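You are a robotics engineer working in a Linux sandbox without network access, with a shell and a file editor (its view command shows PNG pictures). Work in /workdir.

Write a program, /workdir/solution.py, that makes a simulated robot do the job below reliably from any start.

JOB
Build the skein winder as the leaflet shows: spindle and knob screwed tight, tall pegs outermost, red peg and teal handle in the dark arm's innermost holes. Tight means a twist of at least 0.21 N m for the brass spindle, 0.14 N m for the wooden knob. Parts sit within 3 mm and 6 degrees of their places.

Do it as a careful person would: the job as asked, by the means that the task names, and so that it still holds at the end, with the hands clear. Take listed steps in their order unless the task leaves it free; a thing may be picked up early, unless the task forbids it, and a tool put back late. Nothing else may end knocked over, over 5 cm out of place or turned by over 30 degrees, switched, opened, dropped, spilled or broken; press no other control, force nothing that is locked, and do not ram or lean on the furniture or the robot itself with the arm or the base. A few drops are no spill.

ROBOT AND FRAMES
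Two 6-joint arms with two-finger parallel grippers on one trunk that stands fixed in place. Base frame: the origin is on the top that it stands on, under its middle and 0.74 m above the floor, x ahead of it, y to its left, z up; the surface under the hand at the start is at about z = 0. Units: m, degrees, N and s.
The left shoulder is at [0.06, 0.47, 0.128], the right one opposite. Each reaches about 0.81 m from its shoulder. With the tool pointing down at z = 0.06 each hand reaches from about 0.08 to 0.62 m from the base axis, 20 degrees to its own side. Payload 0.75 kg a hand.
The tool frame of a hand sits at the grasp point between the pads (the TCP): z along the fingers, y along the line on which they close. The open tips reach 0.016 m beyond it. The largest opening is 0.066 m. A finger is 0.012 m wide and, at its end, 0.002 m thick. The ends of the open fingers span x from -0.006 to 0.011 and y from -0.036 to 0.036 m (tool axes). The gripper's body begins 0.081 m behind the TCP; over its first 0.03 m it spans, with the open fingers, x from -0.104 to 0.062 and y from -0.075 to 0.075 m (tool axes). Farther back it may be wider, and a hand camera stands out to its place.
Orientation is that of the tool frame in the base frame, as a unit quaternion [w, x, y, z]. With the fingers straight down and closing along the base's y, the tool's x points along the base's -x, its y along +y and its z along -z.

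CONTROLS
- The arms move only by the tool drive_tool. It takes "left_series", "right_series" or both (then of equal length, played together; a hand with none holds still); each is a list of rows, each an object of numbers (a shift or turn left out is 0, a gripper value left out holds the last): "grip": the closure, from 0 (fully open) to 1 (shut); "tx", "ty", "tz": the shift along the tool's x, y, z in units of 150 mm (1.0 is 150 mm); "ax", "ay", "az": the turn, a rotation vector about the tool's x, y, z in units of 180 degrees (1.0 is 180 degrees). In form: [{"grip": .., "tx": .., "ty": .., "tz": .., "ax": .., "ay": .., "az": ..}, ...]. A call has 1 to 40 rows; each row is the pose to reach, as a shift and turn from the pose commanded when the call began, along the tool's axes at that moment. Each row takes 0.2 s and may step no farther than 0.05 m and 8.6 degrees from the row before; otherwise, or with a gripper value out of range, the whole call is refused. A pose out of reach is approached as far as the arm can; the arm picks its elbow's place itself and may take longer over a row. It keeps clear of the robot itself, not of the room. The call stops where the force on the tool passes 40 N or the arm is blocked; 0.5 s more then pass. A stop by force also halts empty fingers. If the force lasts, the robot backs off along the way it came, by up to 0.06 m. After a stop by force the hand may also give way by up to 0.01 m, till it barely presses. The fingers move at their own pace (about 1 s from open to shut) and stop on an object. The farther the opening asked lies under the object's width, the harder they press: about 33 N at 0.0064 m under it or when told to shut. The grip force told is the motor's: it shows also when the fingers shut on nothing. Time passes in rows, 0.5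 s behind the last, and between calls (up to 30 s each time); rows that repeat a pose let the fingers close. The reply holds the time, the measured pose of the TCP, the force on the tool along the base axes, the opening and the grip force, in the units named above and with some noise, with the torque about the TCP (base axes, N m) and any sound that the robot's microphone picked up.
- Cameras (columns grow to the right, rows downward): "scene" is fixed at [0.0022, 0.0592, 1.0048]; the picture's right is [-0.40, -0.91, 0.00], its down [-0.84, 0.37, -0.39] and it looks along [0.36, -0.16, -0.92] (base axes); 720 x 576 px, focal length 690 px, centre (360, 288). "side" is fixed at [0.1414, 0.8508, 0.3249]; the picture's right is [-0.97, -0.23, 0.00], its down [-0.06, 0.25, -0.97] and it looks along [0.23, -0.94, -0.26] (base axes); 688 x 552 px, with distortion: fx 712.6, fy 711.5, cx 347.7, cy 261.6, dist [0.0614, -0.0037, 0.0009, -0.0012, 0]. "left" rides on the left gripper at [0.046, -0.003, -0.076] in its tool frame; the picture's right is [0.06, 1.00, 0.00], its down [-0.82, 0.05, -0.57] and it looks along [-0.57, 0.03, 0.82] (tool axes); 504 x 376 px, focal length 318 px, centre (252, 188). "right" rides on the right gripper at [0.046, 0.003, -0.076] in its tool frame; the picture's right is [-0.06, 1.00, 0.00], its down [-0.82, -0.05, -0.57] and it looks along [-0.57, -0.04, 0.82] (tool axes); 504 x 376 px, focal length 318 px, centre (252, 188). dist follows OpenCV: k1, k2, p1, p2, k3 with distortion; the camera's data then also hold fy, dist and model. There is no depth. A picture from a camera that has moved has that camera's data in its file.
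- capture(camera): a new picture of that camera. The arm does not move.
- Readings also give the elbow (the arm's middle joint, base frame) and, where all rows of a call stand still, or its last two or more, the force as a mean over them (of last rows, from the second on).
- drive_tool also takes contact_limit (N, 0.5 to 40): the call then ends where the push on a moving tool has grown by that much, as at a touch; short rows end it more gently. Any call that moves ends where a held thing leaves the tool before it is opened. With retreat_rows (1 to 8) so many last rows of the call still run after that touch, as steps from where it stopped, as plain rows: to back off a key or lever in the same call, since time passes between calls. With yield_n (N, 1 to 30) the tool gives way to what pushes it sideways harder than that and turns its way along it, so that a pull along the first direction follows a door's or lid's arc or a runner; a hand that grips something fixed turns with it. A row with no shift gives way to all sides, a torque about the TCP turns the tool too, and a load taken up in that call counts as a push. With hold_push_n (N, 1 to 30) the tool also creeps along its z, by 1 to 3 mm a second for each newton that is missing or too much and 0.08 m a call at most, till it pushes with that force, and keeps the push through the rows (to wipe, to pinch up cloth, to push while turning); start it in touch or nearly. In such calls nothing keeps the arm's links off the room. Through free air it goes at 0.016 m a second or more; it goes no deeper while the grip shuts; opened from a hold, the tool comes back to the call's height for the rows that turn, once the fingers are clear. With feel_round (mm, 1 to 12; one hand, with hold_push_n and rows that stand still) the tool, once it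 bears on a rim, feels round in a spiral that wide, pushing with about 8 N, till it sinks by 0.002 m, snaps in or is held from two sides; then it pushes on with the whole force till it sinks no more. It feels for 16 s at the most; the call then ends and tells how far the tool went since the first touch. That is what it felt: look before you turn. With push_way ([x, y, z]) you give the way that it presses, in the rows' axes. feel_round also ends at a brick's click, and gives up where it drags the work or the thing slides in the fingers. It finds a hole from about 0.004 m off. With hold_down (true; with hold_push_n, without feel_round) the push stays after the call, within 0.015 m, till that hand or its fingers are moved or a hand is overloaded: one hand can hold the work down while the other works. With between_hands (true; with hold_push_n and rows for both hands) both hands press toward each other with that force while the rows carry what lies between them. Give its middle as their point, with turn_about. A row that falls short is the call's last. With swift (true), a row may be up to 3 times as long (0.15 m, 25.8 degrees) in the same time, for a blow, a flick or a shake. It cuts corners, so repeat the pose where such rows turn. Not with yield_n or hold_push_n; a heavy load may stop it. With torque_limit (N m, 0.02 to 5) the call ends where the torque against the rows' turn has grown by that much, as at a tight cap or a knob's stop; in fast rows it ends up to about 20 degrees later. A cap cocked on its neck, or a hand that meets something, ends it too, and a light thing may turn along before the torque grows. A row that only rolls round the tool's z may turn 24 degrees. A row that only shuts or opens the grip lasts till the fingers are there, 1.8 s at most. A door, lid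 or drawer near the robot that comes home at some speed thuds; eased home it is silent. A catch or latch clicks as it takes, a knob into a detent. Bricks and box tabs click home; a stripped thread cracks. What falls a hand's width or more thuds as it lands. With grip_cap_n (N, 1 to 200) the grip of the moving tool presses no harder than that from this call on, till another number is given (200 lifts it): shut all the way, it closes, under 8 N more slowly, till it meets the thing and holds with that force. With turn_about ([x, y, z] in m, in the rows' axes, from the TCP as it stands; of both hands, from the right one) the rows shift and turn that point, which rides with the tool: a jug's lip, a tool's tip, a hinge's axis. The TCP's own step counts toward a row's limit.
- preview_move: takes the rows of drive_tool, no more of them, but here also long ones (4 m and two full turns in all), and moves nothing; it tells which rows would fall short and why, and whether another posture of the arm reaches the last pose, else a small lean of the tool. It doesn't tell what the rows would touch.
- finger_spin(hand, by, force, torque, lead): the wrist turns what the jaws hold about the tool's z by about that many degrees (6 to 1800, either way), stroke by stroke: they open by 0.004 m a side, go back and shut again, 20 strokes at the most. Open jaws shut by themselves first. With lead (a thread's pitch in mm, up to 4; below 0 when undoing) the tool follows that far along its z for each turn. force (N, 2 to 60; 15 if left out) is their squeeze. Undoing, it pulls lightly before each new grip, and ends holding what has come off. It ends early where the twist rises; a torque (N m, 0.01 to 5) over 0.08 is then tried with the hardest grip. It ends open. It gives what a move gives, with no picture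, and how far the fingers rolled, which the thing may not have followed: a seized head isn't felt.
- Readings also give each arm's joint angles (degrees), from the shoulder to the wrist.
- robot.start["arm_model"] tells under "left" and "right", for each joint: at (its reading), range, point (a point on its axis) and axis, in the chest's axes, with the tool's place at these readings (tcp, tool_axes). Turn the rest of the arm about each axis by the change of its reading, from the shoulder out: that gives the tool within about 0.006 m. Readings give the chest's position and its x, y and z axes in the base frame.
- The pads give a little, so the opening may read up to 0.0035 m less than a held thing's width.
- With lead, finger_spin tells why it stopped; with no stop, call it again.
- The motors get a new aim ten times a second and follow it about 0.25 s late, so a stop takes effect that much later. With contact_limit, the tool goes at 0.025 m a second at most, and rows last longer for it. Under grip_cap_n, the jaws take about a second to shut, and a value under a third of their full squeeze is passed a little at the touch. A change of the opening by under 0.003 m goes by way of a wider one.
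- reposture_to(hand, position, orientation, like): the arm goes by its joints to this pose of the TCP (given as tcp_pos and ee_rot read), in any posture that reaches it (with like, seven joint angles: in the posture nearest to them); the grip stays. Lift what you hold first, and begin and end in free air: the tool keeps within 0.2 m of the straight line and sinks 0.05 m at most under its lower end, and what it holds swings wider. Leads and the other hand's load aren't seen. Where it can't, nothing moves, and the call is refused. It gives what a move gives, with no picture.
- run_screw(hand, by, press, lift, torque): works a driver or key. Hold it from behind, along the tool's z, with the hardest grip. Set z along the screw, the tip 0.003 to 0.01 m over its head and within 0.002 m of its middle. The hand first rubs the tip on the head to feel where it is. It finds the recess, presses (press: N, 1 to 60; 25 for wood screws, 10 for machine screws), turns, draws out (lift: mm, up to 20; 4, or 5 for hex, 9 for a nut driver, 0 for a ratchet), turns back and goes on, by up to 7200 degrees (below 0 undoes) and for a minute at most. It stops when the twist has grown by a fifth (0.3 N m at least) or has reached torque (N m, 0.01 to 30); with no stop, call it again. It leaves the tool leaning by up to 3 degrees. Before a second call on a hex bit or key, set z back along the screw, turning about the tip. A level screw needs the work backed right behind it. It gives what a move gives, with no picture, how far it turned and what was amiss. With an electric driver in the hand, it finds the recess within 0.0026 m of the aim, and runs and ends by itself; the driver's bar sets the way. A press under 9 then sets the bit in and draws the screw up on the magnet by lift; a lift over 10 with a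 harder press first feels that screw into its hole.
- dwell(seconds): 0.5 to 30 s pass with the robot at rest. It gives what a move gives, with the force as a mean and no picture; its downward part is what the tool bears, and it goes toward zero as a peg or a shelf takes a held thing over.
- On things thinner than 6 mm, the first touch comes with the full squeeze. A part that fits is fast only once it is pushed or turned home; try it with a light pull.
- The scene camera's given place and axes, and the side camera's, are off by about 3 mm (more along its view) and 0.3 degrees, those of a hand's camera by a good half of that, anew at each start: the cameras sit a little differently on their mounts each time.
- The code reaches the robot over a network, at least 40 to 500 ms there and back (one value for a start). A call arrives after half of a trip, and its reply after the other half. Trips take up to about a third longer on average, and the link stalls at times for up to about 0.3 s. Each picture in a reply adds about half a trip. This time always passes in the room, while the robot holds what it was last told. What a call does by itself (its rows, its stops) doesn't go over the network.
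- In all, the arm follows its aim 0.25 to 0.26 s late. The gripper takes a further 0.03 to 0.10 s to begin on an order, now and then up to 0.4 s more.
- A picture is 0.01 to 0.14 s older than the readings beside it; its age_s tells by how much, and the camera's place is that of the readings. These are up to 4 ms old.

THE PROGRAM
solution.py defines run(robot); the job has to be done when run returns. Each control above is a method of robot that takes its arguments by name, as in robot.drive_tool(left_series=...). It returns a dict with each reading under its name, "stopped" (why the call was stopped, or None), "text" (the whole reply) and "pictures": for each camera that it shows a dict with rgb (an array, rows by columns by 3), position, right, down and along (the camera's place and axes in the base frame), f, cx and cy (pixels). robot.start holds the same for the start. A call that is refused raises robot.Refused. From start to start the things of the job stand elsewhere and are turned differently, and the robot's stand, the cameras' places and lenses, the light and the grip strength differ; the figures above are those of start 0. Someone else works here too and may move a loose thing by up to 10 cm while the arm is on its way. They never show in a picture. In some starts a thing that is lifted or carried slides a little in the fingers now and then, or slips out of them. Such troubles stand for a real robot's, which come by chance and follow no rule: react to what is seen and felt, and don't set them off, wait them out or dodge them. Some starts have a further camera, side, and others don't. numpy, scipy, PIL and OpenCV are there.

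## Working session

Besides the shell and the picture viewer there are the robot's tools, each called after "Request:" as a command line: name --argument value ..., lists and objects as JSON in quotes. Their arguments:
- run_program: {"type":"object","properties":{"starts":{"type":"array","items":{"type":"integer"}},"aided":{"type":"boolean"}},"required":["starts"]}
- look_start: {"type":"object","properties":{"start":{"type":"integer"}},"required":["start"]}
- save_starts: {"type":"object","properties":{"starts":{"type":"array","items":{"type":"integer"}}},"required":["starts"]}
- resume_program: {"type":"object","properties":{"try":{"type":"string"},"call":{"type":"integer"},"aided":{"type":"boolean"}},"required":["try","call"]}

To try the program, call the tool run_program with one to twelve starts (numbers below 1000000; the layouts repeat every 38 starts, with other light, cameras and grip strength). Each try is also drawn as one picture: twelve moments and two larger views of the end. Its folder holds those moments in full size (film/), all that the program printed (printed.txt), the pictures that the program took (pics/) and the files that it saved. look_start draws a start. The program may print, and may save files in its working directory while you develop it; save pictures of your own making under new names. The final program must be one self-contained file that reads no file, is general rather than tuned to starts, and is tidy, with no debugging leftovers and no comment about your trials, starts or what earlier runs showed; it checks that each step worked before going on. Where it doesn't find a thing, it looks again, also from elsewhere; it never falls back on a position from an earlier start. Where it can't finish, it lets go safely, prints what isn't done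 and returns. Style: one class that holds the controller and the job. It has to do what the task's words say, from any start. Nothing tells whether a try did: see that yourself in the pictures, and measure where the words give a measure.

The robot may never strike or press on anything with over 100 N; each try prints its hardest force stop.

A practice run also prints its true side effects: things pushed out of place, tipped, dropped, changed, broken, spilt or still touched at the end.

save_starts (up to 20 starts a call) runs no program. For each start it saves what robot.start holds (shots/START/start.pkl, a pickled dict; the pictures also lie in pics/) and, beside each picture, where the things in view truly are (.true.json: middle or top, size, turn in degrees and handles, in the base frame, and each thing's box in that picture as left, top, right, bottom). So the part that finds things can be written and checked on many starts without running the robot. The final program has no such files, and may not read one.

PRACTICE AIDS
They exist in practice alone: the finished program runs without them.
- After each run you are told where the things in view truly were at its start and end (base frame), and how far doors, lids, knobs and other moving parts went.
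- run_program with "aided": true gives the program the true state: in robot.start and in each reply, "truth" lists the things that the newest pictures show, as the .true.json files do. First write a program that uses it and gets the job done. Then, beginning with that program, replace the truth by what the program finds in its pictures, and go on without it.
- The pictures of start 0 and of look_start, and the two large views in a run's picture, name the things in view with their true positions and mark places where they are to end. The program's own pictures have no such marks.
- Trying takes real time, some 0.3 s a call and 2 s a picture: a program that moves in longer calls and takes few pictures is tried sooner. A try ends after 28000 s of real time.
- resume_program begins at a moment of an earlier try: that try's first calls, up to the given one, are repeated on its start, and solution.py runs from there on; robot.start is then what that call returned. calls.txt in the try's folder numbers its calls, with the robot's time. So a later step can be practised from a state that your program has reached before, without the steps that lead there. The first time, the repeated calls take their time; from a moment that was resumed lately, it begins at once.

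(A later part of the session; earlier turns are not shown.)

```bash
cd /workdir/src; cat b_est.py c_find.py
```

```text
class WinderBuilder:
    """The controller and the job."""

    def __init__(self, robot):
        self.robot = robot
        self.random = np.random.default_rng(0)
        self.reply = robot.start
        self.nodes, self.covariance = {}, np.zeros((0, 0))
        self.arms, self.neutral = {}, {}
        self.add("scene", None, camera_pose(robot.start["pictures"]["scene"]), spread((3, 3, 7), 0.35))
        for hand in HANDS:
            arm = self.arms[hand] = SimpleNamespace(holds=None, way=np.zeros(6))
            self.read(hand)
            arm.aim = arm.reading
            camera = camera_pose(robot.start["pictures"][hand])
            arm.mount = frame(LENS[hand], arm.reading[:3, :3].T @ camera[:3, :3])
            arm.bias = frame(apply(arm.reading, LENS[hand]) - camera[:3, 3])
            self.add(hand + " base", None, frame(SHOULDER[hand]), spread(3, 0.5))
            self.add(hand + " joints", None, np.zeros(6), np.array([1.5, 1, 1.2, 4, 2, 3.5]) * DEG)
            self.add(hand + " tool", hand, np.eye(4), DRIFT)
            self.add(hand + " camera", hand + " tool", arm.mount, spread(2.5, 0.3))
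        self.start_job()

    # ------------------------------------------------------------ the filter

    def add(self, name, parent, local, sigma):
        """Enters a frame into the filter, placed in its parent's frame."""
        size = len(self.covariance)
        if name not in self.nodes:
            self.nodes[name] = SimpleNamespace(rows=slice(size, size + 6), lost=False)
            self.covariance = np.pad(self.covariance, (0, 6))
        node = self.nodes[name]
        node.parent, node.local = parent, local
        self.covariance[node.rows] = self.covariance[:, node.rows] = 0
        self.covariance[node.rows, node.rows] = np.diag(np.square(sigma))

    def locate(self, name):
        """The pose of a frame, and how it moves with the filter's errors."""
        if name is None:
            return np.eye(4), np.zeros((6, len(self.covariance)))
        if name in HANDS:
            arm, offsets = self.arms[name], self.nodes[name + " joints"]
            base, motion = self.locate(name + " base")
            frames = arm_frames(arm.joints + offsets.local)
            motion[:, offsets.rows] = adjoint(base) @ joint_twists(frames)
            return base @ frames[-1] @ inv(frame(SHOULDER[name]) @ arm_frames(arm.joints)[-1]) @ arm.reading, motion
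        node = self.nodes[name]
        pose, motion = self.locate(node.parent)
        pose = pose @ node.local
        motion[:, node.rows] = adjoint(pose)
        return pose, motion

    def pose(self, name):
        return self.locate(name)[0]

    def relative(self, viewer, name):
        (origin, origin_motion), (pose, motion) = self.locate(viewer), self.locate(name)
        return inv(origin) @ pose, adjoint(inv(pose)) @ (motion - origin_motion)

    def attach(self, name, parent):
        """From now on the frame moves with this parent."""
        node = self.nodes[name]
        node.local, motion = self.relative(parent, name)
        node.parent = parent
        across = motion @ self.covariance
        across[:, node.rows] = across @ motion.T
        self.covariance[node.rows], self.covariance[:, node.rows] = across, across.T

    def loosen(self, name, about, sigma, keep=1.0):
        """Adds doubt along the axes of the frame about, and forgets what is known along those not kept."""
        rows = self.nodes[name].rows
        change = adjoint(inv(self.pose(name)) @ about)
        kept = change * np.asarray(keep) @ np.linalg.inv(change)
        self.covariance[rows] = kept @ self.covariance[rows]
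        self.covariance[:, rows] = self.covariance[:, rows] @ kept.T
        self.covariance[rows, rows] += change * np.square(sigma) @ change.T

    def put(self, name, pose):
        node = self.nodes[name]
        node.local = inv(self.pose(node.parent)) @ pose

    def fuse(self, viewer, name, fit):
        """Updates the filter with a fitted pose of a frame as the viewer sees it."""
        before = {key: node.local for key, node in self.nodes.items()}
        error = np.zeros(len(self.covariance))
        for _ in range(3):
            pose, motion = self.relative(viewer, name)
            cross = self.covariance @ motion.T
            gain = cross @ np.linalg.inv(np.eye(6) + fit.weight @ motion @ cross)
            error = gain @ (fit.pull - fit.weight @ (twist_of(inv(fit.pose) @ pose) - motion @ error))
            for key, node in self.nodes.items():
                step = error[node.rows]
                node.local = before[key] + step if key.endswith("joints") else before[key] @ screw(step)
        self.covariance -= gain @ fit.weight @ cross.T
        self.covariance = (self.covariance + self.covariance.T) / 2

    def surprise(self, viewer, name, fit):
        """The squared Mahalanobis distance of a fit from what the filter expects."""
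        pose, motion = self.relative(viewer, name)
        doubt = motion @ self.covariance @ motion.T
        pull = fit.pull - fit.weight @ twist_of(inv(fit.pose) @ pose)
        scaled = np.linalg.solve(np.eye(6) + fit.weight @ doubt, pull)
        return scaled @ np.linalg.solve(fit.weight + np.eye(6), pull)

    def parts(self):
        return [name for name in self.nodes if name in SHAPES and not self.nodes[name].lost]

    # ------------------------------------------------------------ seeing

    def view_of(self, camera, picture):
        rgb = picture["rgb"].astype(np.float32)
        view = SimpleNamespace(
            camera=camera if camera == "scene" else camera + " camera", rgb=rgb, focal=picture["f"], maps={},
            centre=np.array([picture["cx"], picture["cy"]]) - 0.5, size=np.array(rgb.shape[1::-1]))
        tone = tones(cv2.GaussianBlur(rgb, (0, 0), 0.7))
        coarse = tone[::4, ::4].reshape(-1, 3)
        plain = coarse[(np.abs(coarse[:, 1:] - self.neutral.get(camera, np.zeros(3))[1:]).max(1) < 0.25)
                       & (coarse[:, 0] > np.percentile(coarse[:, 0], 97) - 0.5)]
        if camera not in self.neutral or len(plain) > 0.15 * len(coarse):
            self.neutral[camera] = np.median(plain if len(plain) else coarse, 0)
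        view.tone = tone - self.neutral[camera].astype(np.float32)
        if camera in HANDS:
            arm = self.arms[camera]
            arm.reading = arm.bias @ camera_pose(picture) @ inv(arm.mount)
            fingers = np.zeros(rgb.shape[:2], np.uint8)
            for side in FINGERS:
                for piece in FINGERS[side]:
                    points = apply(inv(self.nodes[view.camera].local), piece.points + [0, side * arm.opening / 2, 0])
                    pixels = project(view, np.maximum(points, [-1, -1, 0.008]))
                    cv2.fillConvexPoly(fingers, cv2.convexHull(pixels.astype(np.int32)), 1)
            near = cv2.dilate(fingers, np.ones((25, 25)))
            blind = (fingers & (colour_match(view.tone - np.float32([0.5, 0, 0]), "robot") > 0.4)
                     | near & (colour_match(view.tone + np.float32([0.35, 0, 0]), "robot") > 0.4))
        else:
            blind = cv2.morphologyEx((colour_match(view.tone, "robot") > 0.4).astype(np.uint8), cv2.MORPH_OPEN,
                                     np.ones((7, 7)))
        view.blind = cv2.dilate(blind, np.ones((5, 5))).astype(np.float32)
        return view

    def edge_map(self, view, blur):
        """The picture's structure tensor at one scale."""
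        if blur not in view.maps:
            smooth = cv2.GaussianBlur(contrast(view.rgb), (0, 0), blur)
            dx, dy = (cv2.Sobel(smooth, -1, *order) * (blur / 3) for order in ((1, 0), (0, 1)))
            tensor = np.dstack([(dx * dx).sum(2), 2 * (dx * dy).sum(2), (dy * dy).sum(2)])
            view.maps[blur] = tensor * (cv2.GaussianBlur(view.blind, (0, 0), blur / 2) < 0.1)[..., None]
        return view.maps[blur]

    def colour_map(self, view, colour, blur=0):
        if (colour, blur) not in view.maps:
            if blur:
                match = cv2.GaussianBlur(self.colour_map(view, colour), (0, 0), blur)
            elif colour == "print":
                darker = cv2.morphologyEx(view.tone[..., 0], cv2.MORPH_BLACKHAT, np.ones((31, 31)))
                match = np.clip(darker / 0.2 - 0.4, 0, 1) * (1 - view.blind)
            elif colour == "brass":
                match = np.maximum(colour_match(view.tone, colour), colour_match(view.tone, "glint"))
            else:
                match = colour_match(view.tone, colour)
            view.maps[colour, blur] = match
        return view.maps[colour, blur]

    def in_sight(self, view, name, pose, others):
        """The outline and core points of a part that the picture should show, or None if they are too few."""
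        shape, eye = SHAPES[name], inv(pose)[:3, 3]
        edge, tangents = outline_points(shape, eye, max(np.linalg.norm(eye) * 4 / view.focal, MM))
        points = np.vstack([edge, shape.core])
        seen = apply(pose, points)
        pixels = project(view, seen)
        on_edge = np.arange(len(points)) < len(edge)
        front = ~on_edge
        front[on_edge] = ~hidden_by(shape, eye, edge)
        shown = front & (seen[:, 2] > 0.03) & (np.minimum(pixels, view.size - 1 - pixels).min(1) > 3)
        shown &= sample(view.blind, np.clip(pixels, -9, 9999)) < 0.01
        for other, place in others.items():
            if other != name and shown.any():
                rays = seen[shown] / np.linalg.norm(seen[shown], axis=1)[:, None]
                size = SHAPES[other].end + SHAPES[other].side + SHAPES[other].top
                if np.linalg.norm(np.cross(rays, place[:3, 3]), axis=1).min() < size:
                    shown[shown] = ~hidden_by(SHAPES[other], inv(place)[:3, 3], apply(inv(place), seen[shown]))
        chosen = np.flatnonzero(shown & on_edge)
        chosen = chosen[np.unique(np.floor(pixels[chosen] / 2) @ [1, 1000], return_index=True)[1]]
        if len(chosen) < 10:
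            return None
        ways = project(view, apply(pose, edge[chosen] + 1e-4 * tangents[chosen])) - pixels[chosen]
        normals = ways[:, ::-1] * [-1, 1] / (np.linalg.norm(ways, axis=1)[:, None] + 1e-12)
        return SimpleNamespace(points=edge[chosen], pixels=pixels[chosen], normals=normals,
                               core=points[shown & ~on_edge], share=shown[on_edge].sum() / front[on_edge].sum())

    def search(self, view, name, pose, doubt, sight):
        """Coarse to fine search, within the doubt, for the pose at which edges and colour match best."""
        thin = slice(None, None, len(sight.points) // 120 + 1)
        points, normals = np.vstack([sight.points[thin], sight.core]), sight.normals[thin]
        values, vectors = np.linalg.eigh(doubt)
        root = vectors * np.sqrt(np.maximum(values, 0))
        motion = pixel_motion(view, pose, points).reshape(-1, 6) @ root
        values, vectors = np.linalg.eigh(motion.T @ motion / len(points))
        root, reach = root @ vectors, np.sqrt(np.maximum(values, 1e-9))
        facing = np.c_[normals[:, 0] ** 2, normals[:, 0] * normals[:, 1], normals[:, 1] ** 2].astype(np.float32)
        best, width = np.zeros((1, 6)), np.full(6, 1.3)
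        for blur in (8, 4, 2, 1):
            if reach.max() < blur * 1.2 or blur > max(np.ptp(sight.pixels, axis=0).min() / 5, 2):
                continue
            tried = np.vstack([best, best[self.random.integers(len(best), size=900)]
                               + self.random.normal(size=(900, 6)) * width])
            twists = tried @ root.T
            moved = points @ Rotation.from_rotvec(twists[:, 3:]).as_matrix().transpose(0, 2, 1) + twists[:, None, :3]
            pixels = np.clip(project(view, apply(pose, moved)), -9, 9999)
            edges = (sample(self.edge_map(view, blur), pixels[:, :len(normals)]) * facing).sum(2)
            score = np.minimum(np.sqrt(np.maximum(edges, 0)) / 0.3, 1).mean(1) - 0.004 * (tried ** 2).sum(1)
            if len(sight.core):
                colours = sample(self.colour_map(view, SHAPES[name].colour, blur), pixels[:, len(normals):], 0.3)
                score += 0.5 * colours.mean(1)
            best, width = tried[np.argsort(-score)[:25]], np.minimum(0.8 * blur / reach, 0.6)
        return pose @ screw(root @ best[0])

    def fit(self, view, name, expected, doubt, others):
        """Fits a part's outline to a picture, starting from a pose expected with this covariance."""
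        sight = self.in_sight(view, name, expected, others)
        if sight is None:
            return None
        pose = self.search(view, name, expected, doubt, sight)
        for reach in (4, 3, 2):
            sight = self.in_sight(view, name, pose, others)
            if sight is None:
                return None
            offsets, clear = find_edges(view, sight.pixels, sight.normals, reach)
            motion = np.einsum("ni,nij->nj", sight.normals, pixel_motion(view, pose, sight.points))
            away, step = twist_of(inv(expected) @ pose), np.zeros(6)
            for softness in (reach / 2, reach / 4, reach / 5, reach / 5):
                trust = clear / (1 + ((offsets - motion @ step) / softness) ** 2) / (0.25 + len(offsets) / 250)
                weight, pull = motion.T * trust @ motion, motion.T * trust @ offsets
                step = np.linalg.solve(np.eye(6) + doubt @ weight, doubt @ pull - away)
            pose = pose @ screw(step)
        middle = sight.points.mean(0)
        ray = np.r_[middle - inv(pose)[:3, 3], 0, 0, 0] * 0.1 * MM / np.linalg.norm(sight.points.std(0))
        change = adjoint(frame(middle))
        floor = change * spread(0.08 + 0.3 * np.linalg.norm(pose[:3, 3]), 0.12) ** 2 @ change.T + np.outer(ray, ray)
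        damp = np.linalg.inv(np.eye(6) + weight @ floor)
        edges = (clear * np.exp(-0.5 * ((offsets - motion @ step) / 0.6) ** 2)).mean()
        colours = self.colour_map(view, SHAPES[name].colour)
        colour = sample(colours, project(view, apply(pose, sight.core))).mean() if len(sight.core) else 0.4
        return SimpleNamespace(pose=pose, weight=damp @ weight, pull=damp @ (pull - weight @ step), edges=edges,
                               colour=colour, count=len(offsets), share=sight.share,
                               score=edges * min(1, 0.3 + colour) * (1.25 if name == "spindle" else 1))

    def others_in(self, view):
        camera = inv(self.pose(view.camera))
        return {name: camera @ self.pose(name) for name in self.parts()}

    def track(self, view, name, boldness=1.0):
        """Updates a part from a picture: True if it is seen, False if it is missing, None if out of sight."""
        known = self.covariance.copy()
        self.shake(name, boldness)
        expected, motion = self.relative(view.camera, name)
        doubt, self.covariance = motion @ self.covariance @ motion.T, known
        fit = self.fit(view, name, expected, doubt, self.others_in(view))
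        self.noted(view, name, fit)
        if fit is None or fit.share < 0.15 and fit.count < 40:
            return None
        moved = self.surprise(view.camera, name, fit) > 16
        if fit.score < GOOD_FIT + 0.15 * moved:
            return False if fit.share > 0.4 else None
        if moved:
            self.shake(name, 2 * boldness)
        self.fuse(view.camera, name, fit)
        return True

    def noted(self, view, name, fit):
        pass

    def shake(self, name, boldness=1.0):
        """Allows for the ways in which a part, and all that it rests on, can get out of place unnoticed."""
        node, pose = self.nodes[name], self.pose(name)
        if node.parent is None:
            self.loosen(name, frame(pose[:3, 3]), spread((2, 2, 0), (0, 0, 1.5)) * boldness)
        elif node.parent.endswith("tool"):
            self.loosen(name, self.pose(node.parent), spread((1.5, 0, 2), (0.3, 2, 0.3)) * boldness)
        else:
            self.loosen(name, pose, spread(0.2, (0.2, 0.2, 3 * boldness if name == "pale arm" else 0.3)))
            self.shake(node.parent, boldness)

    def take_in(self, view):
        """Updates all parts that a picture shows, the largest first; tells which of them were seen."""
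        others = self.others_in(view)
        sights = {name: self.in_sight(view, name, pose, others) for name, pose in others.items() if name != "leaflet"}
        names = sorted((name for name in sights if sights[name]), key=lambda name: -len(sights[name].points))
        seen = {name: self.track(view, name) for name in names}
        if any(seen.values()):
            seen.update({name: self.track(view, name) for name in names if seen[name] is False})
        return seen

    def look(self, camera):
        view = self.view_of(camera, self.robot.capture(camera=camera)["pictures"][camera])
        view.seen = self.take_in(view)
        return view

    def read(self, hand):
        arm, (w, x, y, z) = self.arms[hand], self.reply[hand + "_ee_rot"]
        arm.reading = frame(self.reply[hand + "_tcp_pos"], Rotation.from_quat([x, y, z, w]).as_matrix())
        arm.joints = np.delete(self.reply[hand + "_joint angles"], 2) * DEG * JOINT_SIGN[hand]
        arm.opening = self.reply[hand + "_gripper_width"]

    def drift(self, hand, distance):
        """The arm's unexplained error changes as the arm moves."""
        node, kept = self.nodes[hand + " tool"], np.exp(-distance / 0.2)
        node.local = screw(twist_of(node.local) * kept)
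        self.loosen(hand + " tool", self.pose(hand + " tool"), DRIFT * np.sqrt(1 - kept ** 2), kept)


    # ------------------------------------------------------------ finding things anew

    def covered(self, view, names):
        """The pixels that these parts fill."""
        mask, others = np.zeros(view.blind.shape, np.uint8), self.others_in(view)
        for name in names:
            cloud = SHAPES[name].cloud
            seen = apply(others[name], cloud if SHAPES[name].profile is not None
                         else np.vstack([cloud, cloud * [1, 1, 0]]))
            seen = seen[seen[:, 2] > 0.02]
            if len(seen):
                cv2.fillConvexPoly(mask, cv2.convexHull(project(view, seen).round().astype(np.int32)), 1)
        return cv2.dilate(mask, np.ones((3, 3)))

    def free_colour(self, view, name):
        """Where the part's colour shows and no other known part accounts for it."""
        known = [other for other in self.parts() if other != name and (other != "board" or name in BARS)]
        return self.colour_map(view, SHAPES[name].colour) * (1 - self.covered(view, known))

    def strange(self, view, name):
        """Where the picture shows neither the table nor another known part."""
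        known = [other for other in self.parts() if other != name]
        return (1 - self.colour_map(view, "table")) * (1 - self.covered(view, known))

    def large_guesses(self, view, name):
        """The likeliest poses of a bar, the board or the leaflet, by colour inside and none around."""
        shape, camera, sheet = SHAPES[name], inv(self.pose(view.camera)), name == "leaflet"
        match = cv2.GaussianBlur(self.free_colour(view, name), (0, 0), 3 if sheet else 1)
        places = grid((*TABLE[0], 0), (*TABLE[1], 0), 0.012 if sheet else 0.006)
        if not sheet:
            middle = project(view, apply(camera, places + [0, 0, shape.top]))
            places = places[sample(cv2.dilate(match, np.ones((5, 5))), np.clip(middle[:, None], -9, 9999))[:, 0] > 0.4]
        core, found = shape.core[::len(shape.core) // 30 + 1], []
        for yaw in np.arange(-9, 10, 3) * DEG if sheet else np.arange(-90, 90, 3) * DEG:
            rest = turn("z", yaw) @ shape.rests[0]
            points = apply(camera, places)[:, None] + apply(rest, np.vstack([core, shape.halo])) @ camera[:3, :3].T
            if len(places):
                values = sample(match, np.clip(project(view, points), -9, 9999), 0.1)
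                score = values[:, :len(core)].mean(1) - values[:, len(core):].mean(1)
                found += [(score[k], frame(places[k]) @ rest) for k in np.argsort(-score)[:30]]
        guesses = []
        for score, pose in sorted(found, key=lambda item: -item[0]):
            if score > 0.15 and len(guesses) < 4 and all(np.linalg.norm((pose - p)[:3, 3]) > 0.03 for p in guesses):
                guesses.append(pose)
        return guesses

    def small_guesses(self, view, name):
        """Poses in which a small part might rest, at the likeliest spots of its colour."""
        shape, camera = SHAPES[name], self.pose(view.camera)
        match, middle = self.free_colour(view, name), shape.core.mean(0)
        size = shape.side * view.focal / camera[2, 3]
        if name == "knob":
            darker = cv2.morphologyEx(view.tone[..., 0], cv2.MORPH_BLACKHAT, np.ones((int(3 * size) | 1,) * 2))
            match = match * np.clip(darker / 0.3, 0, 1)
        around = np.maximum(match, self.strange(view, name))
        spots = cv2.GaussianBlur(match, (0, 0), 0.5 * size) - cv2.GaussianBlur(around, (0, 0), 1.8 * size)
        pixels = peaks(spots, 40, int(3 * size) | 1)
        places = back_project(view, camera, pixels, middle[2])
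        inside = ((places[:, :2] > TABLE[0]) & (places[:, :2] < TABLE[1])).all(1)
        guesses = []
        for pixel in pixels[inside][:5 if name == "knob" else 3]:
            for rest in shape.rests:
                for yaw in np.arange(0, 360, 360 if abs(rest[2, 2]) > 0.9 else 30) * DEG:
                    pose = turn("z", yaw) @ rest
                    centre = apply(pose, middle)
                    floor = self.floor_at(back_project(view, camera, pixel[None], centre[2] + 0.018)[0])
                    place = back_project(view, camera, pixel[None], centre[2] + floor)[0]
                    guesses.append(shift(*(place - centre)[:2], floor) @ pose)
        return guesses

    def floor_at(self, point):
        if "board" not in self.parts():
            return 0.0
        x, y, _ = np.abs(apply(inv(self.pose("board")), point))
        return SHAPES["board"].top if x < SHAPES["board"].end and y < SHAPES["board"].side else 0.0

    def find(self, view, name):
        """Searches a whole picture for a part that rests anywhere, and enters it if it is there."""
        shape = SHAPES[name]
        large = shape.profile is None
        camera, motion = self.locate(view.camera)
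        others, best = self.others_in(view), None
        match = self.free_colour(view, name) if large else self.strange(view, name)
        for pose in self.large_guesses(view, name) if large else self.small_guesses(view, name):
            about = frame(apply(pose, shape.core.mean(0)))
            sigma = spread((6, 6, 0.1), (0.05, 0.05, 2)) if large else spread((3, 3, 0.2), (0.3, 0.3, 12))
            if name == "leaflet":
                sigma = spread((8, 8, 3), (0.5, 2, 2))
            change, shake = adjoint(inv(pose) @ about) * sigma, adjoint(inv(pose)) @ motion
            fit = self.fit(view, name, inv(camera) @ pose, change @ change.T + shake @ self.covariance @ shake.T,
                           others)
            if fit is None or fit.share < 0.4:
                continue
            hull = cv2.convexHull(project(view, apply(fit.pose, shape.cloud)).round().astype(np.int32))
            inside = cv2.fillConvexPoly(np.zeros(match.shape, np.uint8), hull, 1)
            ring = cv2.dilate(inside, np.ones((11, 11))) > cv2.dilate(inside, np.ones((3, 3)))
            fit.merit = fit.score * (1 - 0.8 * match[ring].mean())
            self.noted(view, name, fit)
            if best is None or fit.merit > best[0].merit:
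                best = fit, pose, about, sigma
        if best is None or best[0].merit < GOOD_FIT - 0.05:
            return False
        fit, pose, about, sigma = best
        self.add(name, None, pose, np.zeros(6))
        self.nodes[name].lost = False
        self.loosen(name, about, sigma * [2, 2, 1, 1, 1, 1])
        self.fuse(view.camera, name, fit)
        return True

    def stock_board(self, view):
        """Enters the washers and tall pegs, which stand at the board's two ends."""
        white, seen = self.colour_map(view, "white", 1), inv(self.pose(view.camera)) @ self.pose("board")
        washers = np.array(list(WASHERS.values())) * MM
        ends = [sample(white, project(view, apply(seen, washers * [way, 1, 1] + [0, 0.008, 0.003]))).sum()
                for way in (1, -1)]
        if ends[1] > ends[0]:
            self.add("board", None, self.pose("board") @ turn("z", np.pi), spread((4, 4, 0.1), (0.05, 0.05, 1)))
        for name, place in {**WASHERS, **TALL_PEGS}.items():
            self.add(name, "board", frame(np.array(place) * MM), spread(0.5, 0.5))

    def find_all(self, view):
        """Searches a picture for every thing whose place is not known; tells which are still missing."""
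        for name in ("leaflet", "board") + BARS[::-1] + tuple(WASHERS) + tuple(TALL_PEGS) + SMALL_PARTS:
            new = name not in self.nodes
            if name in self.parts() or new and (name in WASHERS or name in TALL_PEGS):
                continue
            if self.find(view, name) and new and name == "board":
                self.stock_board(view)
        return [name for name in SHAPES if name not in self.parts()]
```

```bash
cd /workdir/src; cat d_move.py
```

```text
    # ------------------------------------------------------------ moving

    def tool(self, hand):
        return self.pose(hand + " tool")

    def joints_for(self, hand, tool):
        """The true joint angles at which the tool has this pose."""
        return arm_joints(inv(self.pose(hand + " base")) @ tool @ inv(self.nodes[hand + " tool"].local))

    def digest(self, hand, reply, aim=None):
        """Takes in a reply; without an aim, the robot has made the measured pose its commanded one."""
        arm, self.reply = self.arms[hand], reply
        before = arm.reading
        for side in HANDS:
            self.read(side)
        moved = twist_of(inv(before) @ arm.reading)
        self.drift(hand, np.linalg.norm(moved[:3]) + 0.1 * np.linalg.norm(moved[3:]))
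        self.halted = reply["stopped"] or "out of reach" in reply["text"] and "it is out of reach"
        if aim is None or self.halted:
            aim, arm.way = arm.reading, np.zeros(6)
        arm.aim = aim

    def drive(self, hand, aims, step=0.035, rest=0, grip=None, **options):
        """Drives through commanded poses in short rows; tells whether it got through."""
        arm = self.arms[hand]
        rows = []
        for start, end in itertools.pairwise([arm.aim, *aims]):
            way = twist_of(inv(start) @ end)
            count = int(max(np.linalg.norm(way[:3]) / step, np.linalg.norm(way[3:]) / (8 * DEG))) + 1
            rows += [blend(start, end, (k + 1) / count) for k in range(count)]
        rows += rows[-1:] * rest
        while rows:
            twists = [twist_of(inv(arm.aim) @ row) for row in rows[:40]]
            count = next((k for k, twist in enumerate(twists) if np.linalg.norm(twist[3:]) > 2.6), len(twists))
            series = [dict(zip(("tx", "ty", "tz", "ax", "ay", "az"), (twist / ROW_UNITS).tolist()),
                           **({} if grip is None else {"grip": grip})) for twist in twists[:count]]
            self.digest(hand, self.robot.drive_tool(**{hand + "_series": series}, **options), rows[count - 1])
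            if self.halted:
                return False
            rows = rows[count:]
        return True

    def follow(self, hand, path, kick=0.4, gain=1.0, **options):
        """Takes the true tool along a path of joint angles, allowing for the joints' friction."""
        arm = self.arms[hand]
        last = self.joints_for(hand, self.tool(hand))
        aim, aims = arm_joints(inv(frame(SHOULDER[hand])) @ arm.aim), []
        for joints in path:
            change = wrap(joints - last)
            way = np.where(np.abs(change) > 0.03 * DEG, np.sign(change), arm.way)
            aim = aim + gain * change + (way - arm.way) * DEAD_BAND * kick
            arm.way, last = way, joints
            aims.append(frame(SHOULDER[hand]) @ arm_frames(aim)[-1])
        return self.drive(hand, aims, **options)

    def line(self, hand, goal, step=0.02, **options):
        """Moves the tool straight to a pose."""
        start = self.tool(hand)
        way = twist_of(inv(start) @ goal)
        count = int(max(np.linalg.norm(way[:3]) / step, np.linalg.norm(way[3:]) / (5 * DEG))) + 1
        return self.follow(hand, [self.joints_for(hand, blend(start, goal, (k + 1) / count)) for k in range(count)],
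                           **options)

    def settle(self, hand, goal, point=(0, 0, 0), within=0.5 * MM, height=1.5 * MM, tries=10):
        """Corrects the tool until a point that it carries is where it would be at the goal."""
        for attempt in range(tries + 1):
            tool = self.tool(hand)
            miss = apply(goal, point) - apply(tool, point)
            askew = np.linalg.norm(twist_of(inv(tool) @ goal)[3:])
            if np.hypot(*miss[:2]) < within and abs(miss[2]) < height and askew < within / MM * 1.2 * DEG:
                return True
            if attempt < tries:
                self.follow(hand, [self.joints_for(hand, goal)], kick=0.33 * 0.9 ** attempt)
        return False

    def turns_to(self, hand, goal, point):
        """Turns of four joints that take a carried point to its place at the goal, and how far each moves it.

        Waist and wrist see to the sideways miss and the heading, the shoulder to the height."""
        tool = self.tool(hand)
        spot = apply(tool, point)
        twists = self.locate(hand)[1][:, self.nodes[hand + " joints"].rows]
        effects = np.vstack([twists[:3] + np.cross(twists[3:].T, spot).T, twists[5] * 0.04])
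        miss = np.r_[apply(goal, point) - spot, twist_of(goal @ inv(tool))[5] * 0.04]
        levers = np.linalg.norm(effects, axis=0)
        third = max((4, 3, 2), key=lambda k: abs(np.linalg.det(effects[:, [0, 1, k, 5]])) / levers[k] * (k + 4))
        turns = np.zeros(6)
        turns[[0, 1, third, 5]] = np.linalg.solve(effects[:, [0, 1, third, 5]], miss)
        return turns, np.abs(turns) * levers

    def trim(self, hand, goal, point, within=0.4 * MM, tries=8):
        """Sets waist and wrist so that the shoulder alone, which spoils no aim, can finish the move."""
        for _ in range(tries):
            turns, ways = self.turns_to(hand, goal, point)
            wanted = (ways > within) & (np.arange(6) != 1)
            if not wanted.any() or not self.follow(hand, [self.joints_for(hand, self.tool(hand)) + turns * wanted]):
                return

    def lag(self, hand):
        """How far the shoulder holds the tool above its command, which is a measure of the push."""
        arm = self.arms[hand]
        aim, now = (arm_joints(inv(frame(SHOULDER[hand])) @ pose)[1] for pose in (arm.aim, arm.reading))
        return (aim - now) * np.hypot(*(arm.reading[:3, 3] - SHOULDER[hand])[:2])

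    def dip(self, hand, distance):
        """Lowers the command by the shoulder alone."""
        arm = self.arms[hand]
        aim = arm_joints(inv(frame(SHOULDER[hand])) @ arm.aim)
        aim[1] += distance / np.hypot(*(arm.reading[:3, 3] - SHOULDER[hand])[:2])
        return self.drive(hand, [frame(SHOULDER[hand]) @ arm_frames(aim)[-1]], step=0.004)

    def set_fingers(self, hand, opening, **options):
        grip = float(np.clip(1 - opening / FULL_OPENING, 0, 1))
        self.drive(hand, [self.arms[hand].aim], rest=1, grip=grip, **options)

    # ------------------------------------------------------------ keeping clear

    def obstacles(self, hand, skip=()):
        """Points on everything that this hand and its load must not touch."""
        skip = {*skip, self.arms[hand].holds}
        return np.vstack([self.fixtures]
                         + [apply(self.pose(name), SHAPES[name].cloud) for name in self.parts() if name not in skip])

    def reach(self, hand, tool):
        """The joint angles for a tool pose, or None if the arm cannot take it with room to spare."""
        joints = self.joints_for(hand, tool)
        if (joints < JOINT_LOW).any() or (joints > JOINT_HIGH).any() or self.elbow_out(hand, joints):
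            return None
        return joints

    @staticmethod
    def elbow_out(hand, joints):
        """Whether the upper arm leans out over the side of the table."""
        return np.sin(joints[1]) * np.sin(joints[0]) * np.sign(SHOULDER[hand][1]) > 0.21

    def clearance(self, tool, opening, points, load=None):
        """The room around the hand; the fingers and the load, given as (shape, pose in the tool), need less."""
        local = apply(inv(tool), points)
        local = local[((local - [0, 0, -0.07]) ** 2).sum(1) < 0.26 ** 2]
        palm = apply(tool, np.vstack([piece.points for piece in PALM]))
        room = [0.06, palm[:, 2].min(), palm[:, 1].min() - TABLE[0][1] + 0.01]
        if len(local):
            room += [distance_to(piece, local) for piece in PALM]
            room += [distance_to(piece, local - [0, side * opening / 2, 0]) + 0.008
                     for side in FINGERS for piece in FINGERS[side]]
        if load:
            shape, place = load
            body = apply(tool @ place, shape.box.points)
            room += [distance_to(shape.box, apply(inv(tool @ place), points)) + 0.008, body[:, 1].min() - TABLE[0][1]]
        return min(room)

    def load_of(self, hand):
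        name = self.arms[hand].holds
        return name and (SHAPES[name], self.nodes[name].local)

    def lowest(self, hand, tool):
        """The height of the lowest point of the fingers and their load."""
        load = self.load_of(hand)
        below = [apply(tool @ load[1], load[0].box.points)[:, 2].min()] if load else []
        return min([apply(tool, [0, 0, FINGER_TIP])[2], *below])

    def raised(self, hand, tool, rise):
        """The tool lifted, and drawn in or let out as far as the arm's reach demands."""
        outward = np.r_[(tool[:3, 3] - SHOULDER[hand])[:2], 0]
        outward /= np.linalg.norm(outward)
        for move in sorted(np.arange(-0.16, 0.17, 0.02), key=abs):
            pose = frame(outward * move + [0, 0, rise]) @ tool
            if self.reach(hand, pose) is not None:
                return pose
        return shift(z=rise) @ tool

    def route(self, hand, goal, rises, swing):
        """Joint angles for going up, across and down; swing pushes the middle of the way outward."""
        start = self.tool(hand)
        tops = [self.raised(hand, pose, rise) for pose, rise in zip((start, goal), rises)]
        legs = [[self.joints_for(hand, blend(low, top, share)) for share in np.linspace(0, 1, int(rise / 0.025) + 2)]
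                for low, top, rise in zip((start, goal), tops, rises)]
        first, last = legs[0][-1], legs[1][-1]
        shares = np.linspace(0, 1, int(np.max(np.abs(last - first) * [0.5, 0.5, 0.4, 0.2, 0.2, 0.2]) / 0.025) + 3)
        across = [first + (last - first) * s + swing * np.sin(np.pi * s) * np.array([0, 1, -1.3, 0, 0.3, 0])
                  for s in shares[1:-1]]
        return legs[0][1:] + across + legs[1][::-1]

    def travel(self, hand, goal, opening=None):
        """Takes the tool to a pose in free air by the lowest way that keeps well clear of everything."""
        arm, points, load = self.arms[hand], self.obstacles(hand), self.load_of(hand)
        base, width = self.pose(hand + " base"), max(arm.opening, opening or 0)
        ends = (self.tool(hand), goal)

        def room_at(tool):
            return min(self.clearance(tool, width, points, load), self.lowest(hand, tool) + 0.008)

        spare, best = [room_at(pose) for pose in ends], None
        floors = [self.lowest(hand, pose) for pose in ends]
        for level, swing in itertools.product(min(floors) + np.arange(0, 0.25, 0.03), (0, 0.25)):
            path = self.route(hand, goal, [max(level - floor, 0) for floor in floors], swing)
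            margin = 0.0
            for joints in path:
                tool = base @ arm_frames(joints)[-1]
                need = min(0.035, *(room - 0.003 + 0.25 * np.linalg.norm((tool - pose)[:3, 3])
                                    for room, pose in zip(spare, ends)))
                margin = min(margin, room_at(tool) - need, -0.03 * self.elbow_out(hand, joints))
            if best is None or margin > best[0] + 0.002:
                best = margin, path
            if margin >= 0:
                break
        grip = None if opening is None else 1 - min(opening / FULL_OPENING, 1)
        if not self.follow(hand, best[1], rest=1, grip=grip):
            raise Setback(f"the {hand} arm was stopped on its way: {self.halted}")
        self.settle(hand, goal, within=3 * MM, height=4 * MM, tries=2)

    def park(self, hand):
        goal = pointing(SHOULDER[hand] + [0.2, 0.03, 0.14], 0)
        if np.linalg.norm((self.tool(hand) - goal)[:3, 3]) > 0.03:
            self.travel(hand, goal, None if self.arms[hand].holds else FULL_OPENING)

    def view_from(self, hand, point, distance, swivel=0.0, lean=10 * DEG):
        """Takes a picture of a point from about this distance, with the wrist turned about this way."""
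        outward, points, best = heading(point - SHOULDER[hand]), self.obstacles(hand), None
        ray = np.array([-0.36, 0, 0.93])
        for yaw, tilt, more in itertools.product(np.arange(-120, 121, 30) * DEG, np.arange(-15, 61, 15) * DEG,
                                                 (0, 0.05, 0.1, 0.17)):
            cost = abs(yaw - swivel) * 0.5 + abs(tilt - lean) + 6 * more
            tool = pointing(point, outward + yaw, tilt) @ frame(-ray * (distance + more) - LENS[hand])
            if (best is None or cost < best[0]) and self.reach(hand, tool) is not None:
                room = min(self.clearance(tool, FULL_OPENING, points, self.load_of(hand)), self.lowest(hand, tool))
                if room > 0.035:
                    best = cost, tool
        if best is None:
            return None
        self.travel(hand, best[1], None if self.arms[hand].holds else FULL_OPENING)
        return self.look(hand)
```

```bash
cd /workdir/src; cat e_skill.py f_job.py
```

```text
    # ------------------------------------------------------------ picking and placing

    def stance(self, hand, tool, opening, points, rise, load=None):
        """The cost of working at a tool pose and of rising from it, or None if that cannot be done."""
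        joints = self.reach(hand, tool) if tool[2, 2] < -0.45 else None
        if joints is None or self.reach(hand, shift(z=rise) @ tool) is None:
            return None
        room = min(self.clearance(shift(z=up) @ tool, opening, points, load if up else None) for up in (0, rise))
        if room < 0.006:
            return None
        return (3 * max(0, 1 - room / 0.035) ** 2 + 0.25 * abs(joints[5]) + 0.2 * abs(joints[3])
                + 2 * max(0, 0.6 - joints[4]) + 2 * max(0, 0.7 - joints[2]) + 0.5 * (1 + tool[2, 2]))

    def best_spin(self, hand, name, pose, hold, points, opening, carried):
        """Of the turns that leave a part looking the same, the one that suits the arm best, with its cost."""
        options = []
        railed = name in WASHERS and self.nodes[name].parent == "board" and not carried
        for spin in np.arange(0, 360, 180 if name in BARS or railed else 15) * DEG:
            tool = pose @ turn("z", spin) @ hold
            if abs(tool[2, 1]) < 0.1:
                cost = self.stance(hand, tool, opening, points, 0.04, (SHAPES[name], inv(hold)) if carried else None)
                options += [] if cost is None else [(cost, spin)]
        return min(options, default=(np.inf, 0))

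    def plan_pick(self, name, target, skip=()):
        """The hand and the grasp, in the part's frame, that suit both picking it up and putting it there."""
        best, width = (np.inf, None, None), 2 * SHAPES[name].side
        for hand in HANDS:
            here, there = self.obstacles(hand, [name]), self.obstacles(hand, [name, *skip])
            for cost, hold in holds_on(name):
                pick, spin = self.best_spin(hand, name, self.pose(name), hold, here, width + PICK_GAP, False)
                if cost + pick < best[0]:
                    cost += pick + self.best_spin(hand, name, target, hold, there, width + RELEASE_GAP, True)[0]
                    best = min(best, (cost, hand, turn("z", spin) @ hold), key=lambda item: item[0])
        return best[1:]

    def close_in(self, hand, goal, stages):
        """Brings the open fingers round a part, along the tool's axis."""
        for away in stages:
            self.line(hand, goal @ shift(z=-away), step=0.006)
            self.settle(hand, goal @ shift(z=-away), within=2 * MM, height=1.5 * MM + away / 4, tries=3)
        self.trim(hand, shift(z=(self.tool(hand) - goal)[2, 3]) @ goal, [0, 0, 0.008], within=0.5 * MM, tries=6)

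    def pick(self, hand, name, grasp):
        width = 2 * SHAPES[name].side
        self.park(HANDS[hand == "left"])
        back = self.pose(name) @ grasp @ shift(z=-0.055)
        self.travel(hand, back if self.reach(hand, back) is not None else shift(z=0.04) @ self.pose(name) @ grasp,
                    FULL_OPENING)
        if not self.look(hand).seen.get(name):
            raise Setback(f"the {name} is not where it was")
        self.set_fingers(hand, width + PICK_GAP)
        self.close_in(hand, self.pose(name) @ grasp, (0.028, 0.012, 0))
        self.set_fingers(hand, 0)
        self.take_hold(hand, name, grasp)
        self.line(hand, shift(z=0.035) @ self.tool(hand), step=0.01, rest=1)
        if abs(self.arms[hand].opening - width + 0.001) > 0.004:
            raise Setback(f"the {name} is not in the hand")

    def take_hold(self, hand, name, grasp):
        """The shut fingers have centred the part and squared it to themselves."""
        self.arms[hand].holds = name
        self.attach(name, hand + " tool")
        node = self.nodes[name]
        across = node.local[:3, :3] @ grasp[:3, 1]
        node.local = screw(np.r_[0, 0, 0, np.cross(across, [0, 1, 0])]) @ node.local
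        node.local = shift(y=-apply(node.local, grasp[:3, 3])[1]) @ node.local
        self.loosen(name, self.tool(hand), spread((0.4, 0.15, 0.5), (0.4, 0.6, 0.3)), keep=(1, 0, 1, 0, 1, 0))

    def goal_for(self, step, lift=0.0, aside=(0, 0)):
        """The tool pose that puts the held part so far above its place."""
        return self.pose(step.on) @ step.place @ step.spin @ shift(*aside, lift) @ inv(self.nodes[step.part].local)

    def height_of(self, step):
        return (inv(self.pose(step.on) @ step.place) @ self.pose(step.part))[2, 3]

    def carry(self, hand, step):
        """Brings the held part over its place, turned as suits the arm."""
        name = step.part
        cost, spin = self.best_spin(hand, name, self.pose(step.on) @ step.place, inv(self.nodes[name].local),
                                    self.obstacles(hand, self.bed_of(step)), 2 * SHAPES[name].side + RELEASE_GAP, True)
        if np.isinf(cost):
            raise Setback(f"there is no room for the {name}")
        step.spin = turn("z", spin)
        self.travel(hand, self.goal_for(step, step.gate + 0.03))

    def bed_of(self, step):
        """The parts that the hand may come close to in this step."""
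        return [name for name in self.built if name not in TALL_PEGS and name != "red peg"]

    def bear(self, hand, push):
        """Sets the command so far below where it would just keep the tool sinking."""
        self.dip(hand, self.arms[hand].free_lag + push - self.lag(hand))

    def sink(self, hand, step, push):
        """Lowers the held part until it bears on something."""
        for _ in range(25):
            slack = self.arms[hand].free_lag + push - self.lag(hand)
            if slack < MM or self.height_of(step) < step.floor and step.part in WASHERS:
                return
            if self.height_of(step) > step.gate - 0.002 or slack < 0.005:
                self.dip(hand, min(slack, 0.005))
            else:
                self.line(hand, shift(z=-0.006) @ self.tool(hand), step=0.003, kick=0)

    def seat(self, hand, step):
        """Lowers the held part into its place; where it bears on a rim, tries the spots around."""
        self.line(hand, self.goal_for(step, step.gate + 0.008), step=0.004)
        self.arms[hand].free_lag = max(self.lag(hand), 0)
        self.look(hand)
        for spot in SEARCH[:7 if step.part in BARS else 10]:
            self.trim(hand, self.goal_for(step, min(self.height_of(step), step.gate), spot),
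                      self.nodes[step.part].local[:3, 3], tries=6)
            self.step_note("trimmed", hand, step)
            self.sink(hand, step, 0.008 if step.part in BARS else 0.01)
            self.step_note("sunk", hand, step)
            if self.height_of(step) < step.floor + 0.003:
                return True
            self.bear(hand, 0.002)
        return False

    def step_note(self, *a):
        pass

    def let_go(self, hand, name, parent):
        self.attach(name, parent)
        self.arms[hand].holds = None
        self.set_fingers(hand, 2 * SHAPES[name].side + RELEASE_GAP)

    def withdraw(self, hand, distance=0.045):
        self.line(hand, self.raised(hand, self.tool(hand), distance), step=0.01, rest=1)

    # ------------------------------------------------------------ screwing

    def roll(self, hand, angle, step, **options):
        """Turns the last joint alone; tells whether it got through."""
        count = int(abs(angle) / (150 * DEG)) + 1
        rows = [{"az": share / np.pi} for share in np.linspace(0, angle / count, int(abs(angle) / count / step) + 2)[1:]]
        for _ in range(count):
            self.digest(hand, self.robot.drive_tool(**{hand + "_series": rows}, **options),
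                        self.arms[hand].aim @ turn("z", angle / count))
            if self.halted:
                return False
        return True

    def regrip(self, hand, step):
        """Lets go of a part that stands in its thread, winds the wrist back and grips the part again."""
        name, arm = step.part, self.arms[hand]
        self.bear(hand, -0.006)
        self.let_go(hand, name, step.on)
        self.add(name, step.on, step.place @ shift(z=self.height_of(step)), spread((0.3, 0.3, 1), 0.3))
        self.line(hand, shift(z=0.012) @ self.tool(hand))
        self.roll(hand, -ROLL_SPAN - arm.joints[5], 22 * DEG)
        self.shake(step.on)
        self.look(hand)
        place = self.pose(name)
        grasp = turn("z", heading(-self.tool(hand)[:3, 0]) - heading(place[:3, 0])) @ holds_on(name)[0][1]
        self.close_in(hand, frame(place[:3, 3]) @ turn("z", heading(place[:3, 0])) @ grasp, (0,))
        self.set_fingers(hand, 0)
        arm.holds = name
        self.attach(name, hand + " tool")
        self.step_note("regripped", hand, step)

    def screw_home(self, hand, step):
        """Runs the held part down its thread, stroke by stroke, and tightens it."""
        arm = self.arms[hand]
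        for _ in range(16):
            self.bear(hand, 0.004)
            if not self.roll(hand, ROLL_SPAN - arm.joints[5], 8 * DEG, torque_limit=0.1):
                self.regrip(hand, step)
                if self.tighten(hand, TIGHT[step.part] + 0.11):
                    return
            self.regrip(hand, step)
        raise Setback(f"the {step.part} does not get tight")

    def tighten(self, hand, twist):
        """Turns on in small steps, bearing down so that the foot cannot turn along, until the twist is reached."""
        felt = []
        for count in range(25):
            if count % 5 == 0:
                self.bear(hand, 0.016 + 0.001 * count)
            self.roll(hand, 4 * DEG, 2 * DEG)
            felt.append(self.reply[hand + "_ft_torque"][2])
            if min(felt[-2:]) > twist:
                break
        self.step_note("tight %s" % felt, hand, None)
        self.roll(hand, -twist_of(inv(self.arms[hand].reading) @ self.arms[hand].aim)[5], 2 * DEG)
        return min(felt[-2:]) > twist

    # ------------------------------------------------------------ the job

    def start_job(self):
        self.built = []
        self.fixtures = np.vstack([column(0, 0, 0.025, 0.5), column(0, 0, 0.045, 0.05)]
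                                  + [column(*SHOULDER[hand][:2], 0.095, 0.06) for hand in HANDS])

    def survey(self):
        for hand in HANDS:
            self.park(hand)
        return self.find_all(self.look("scene"))

    def calibrate(self):
        """Looks at the parts in several postures, which reveals the errors of the arms and their cameras."""
        for hand, names in (("left", ("pale arm", "cross foot", "foot", "cross foot", "pale arm")),
                            ("right", ("board", "foot", "board", "foot", "board"))):
            views = ((0.3, 0, 10), (0.22, 80, 0), (0.2, 0, 35), (0.2, -80, 15), (0.17, 0, 0))
            for name, (distance, swivel, lean) in zip(names, views):
                self.view_from(hand, self.pose(name)[:3, 3], distance, swivel * DEG, lean * DEG)
            self.park(hand)

    def choose_site(self):
        """Where to build: clear of other things and within easy reach of both arms."""
        sites = grid((0.17, -0.14), (0.42, 0.14), 0.01)
        left, right = (np.linalg.norm(sites - SHOULDER[hand][:2], axis=1) for hand in HANDS)
        strain = 0.05 * np.maximum(right - 0.47, 0) + 0.1 * np.maximum(left - 0.55, 0)
        sites, strain = (values[(right < 0.54) & (left < 0.62)] for values in (sites, strain))
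        clouds = {name: apply(self.pose(name), SHAPES[name].cloud) for name in self.parts() if name != "foot"}
        clouds["fixtures"] = self.fixtures
        best = (-np.inf,)
        for yaw in np.arange(0, 180, 10) * DEG:
            rooms = {}
            for name, cloud in clouds.items():
                cloud = cloud[cloud[:, 2] < 0.16]
                cloud = cloud[np.unique(np.round(cloud[:, :2] / 0.008) @ [1, 1000], return_index=True)[1]]
                local = np.abs((cloud[:, :2] - sites[:, None]) @ turn("z", yaw)[:2, :2])
                boxes = [(0.11, 0.018)] + [(0.018, 0.11)] * (name != "cross foot")
                if name not in (*BARS, "board", "spindle"):
                    boxes = [(0.158, 0.023), (0.023, 0.158)]
                rooms[name] = np.min([np.linalg.norm(np.maximum(local - box, 0), axis=2).min(1) for box in boxes], 0)
            merit = sum(-np.maximum(0.03 - room, 0) ** 2 / 0.03 for room in rooms.values()) - strain
            k = merit.argmax()
            best = max(best, (merit[k], shift(*sites[k]) @ turn("z", yaw)), key=lambda item: item[0])
        return best[1]

    def install(self, step):
        name = step.part
        hand, grasp = self.plan_pick(name, self.pose(step.on) @ step.place, self.bed_of(step))
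        self.step_note(f"PART {name} {hand} {grasp[:3, 2].round(2)}", hand, None)
        self.pick(hand, name, grasp)
        self.look(hand)
        for _ in range(4):
            self.carry(hand, step)
            self.look(hand)
            if self.seat(hand, step):
                break
            self.line(hand, shift(z=step.gate + 0.025 - self.height_of(step)) @ self.tool(hand), step=0.008, rest=1)
            self.shake(step.on)
            self.shake(name)
        else:
            raise Setback(f"the {name} does not go in")
        if name in TIGHT:
            self.screw_home(hand, step)
        self.pushed(hand, step)
        self.bear(hand, -0.006)
        self.let_go(hand, name, step.on)
        if step.on:
            self.add(name, step.on, step.place, spread(0.3, 0.3))
        else:
            self.add(name, None, step.place, spread((1, 1, 0.05), (0.02, 0.02, 1)))
        self.shake(name)
        self.built.append(name)
        self.withdraw(hand)
        self.look(hand)

    def pushed(self, hand, step):
        pass

    def build(self):
        self.survey()
        self.calibrate()
        STEPS[0].place = self.choose_site()
        for step in STEPS:
            self.install(step)
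        for hand in HANDS:
            self.park(hand)


def run(robot):
    WinderBuilder(robot).build()
```

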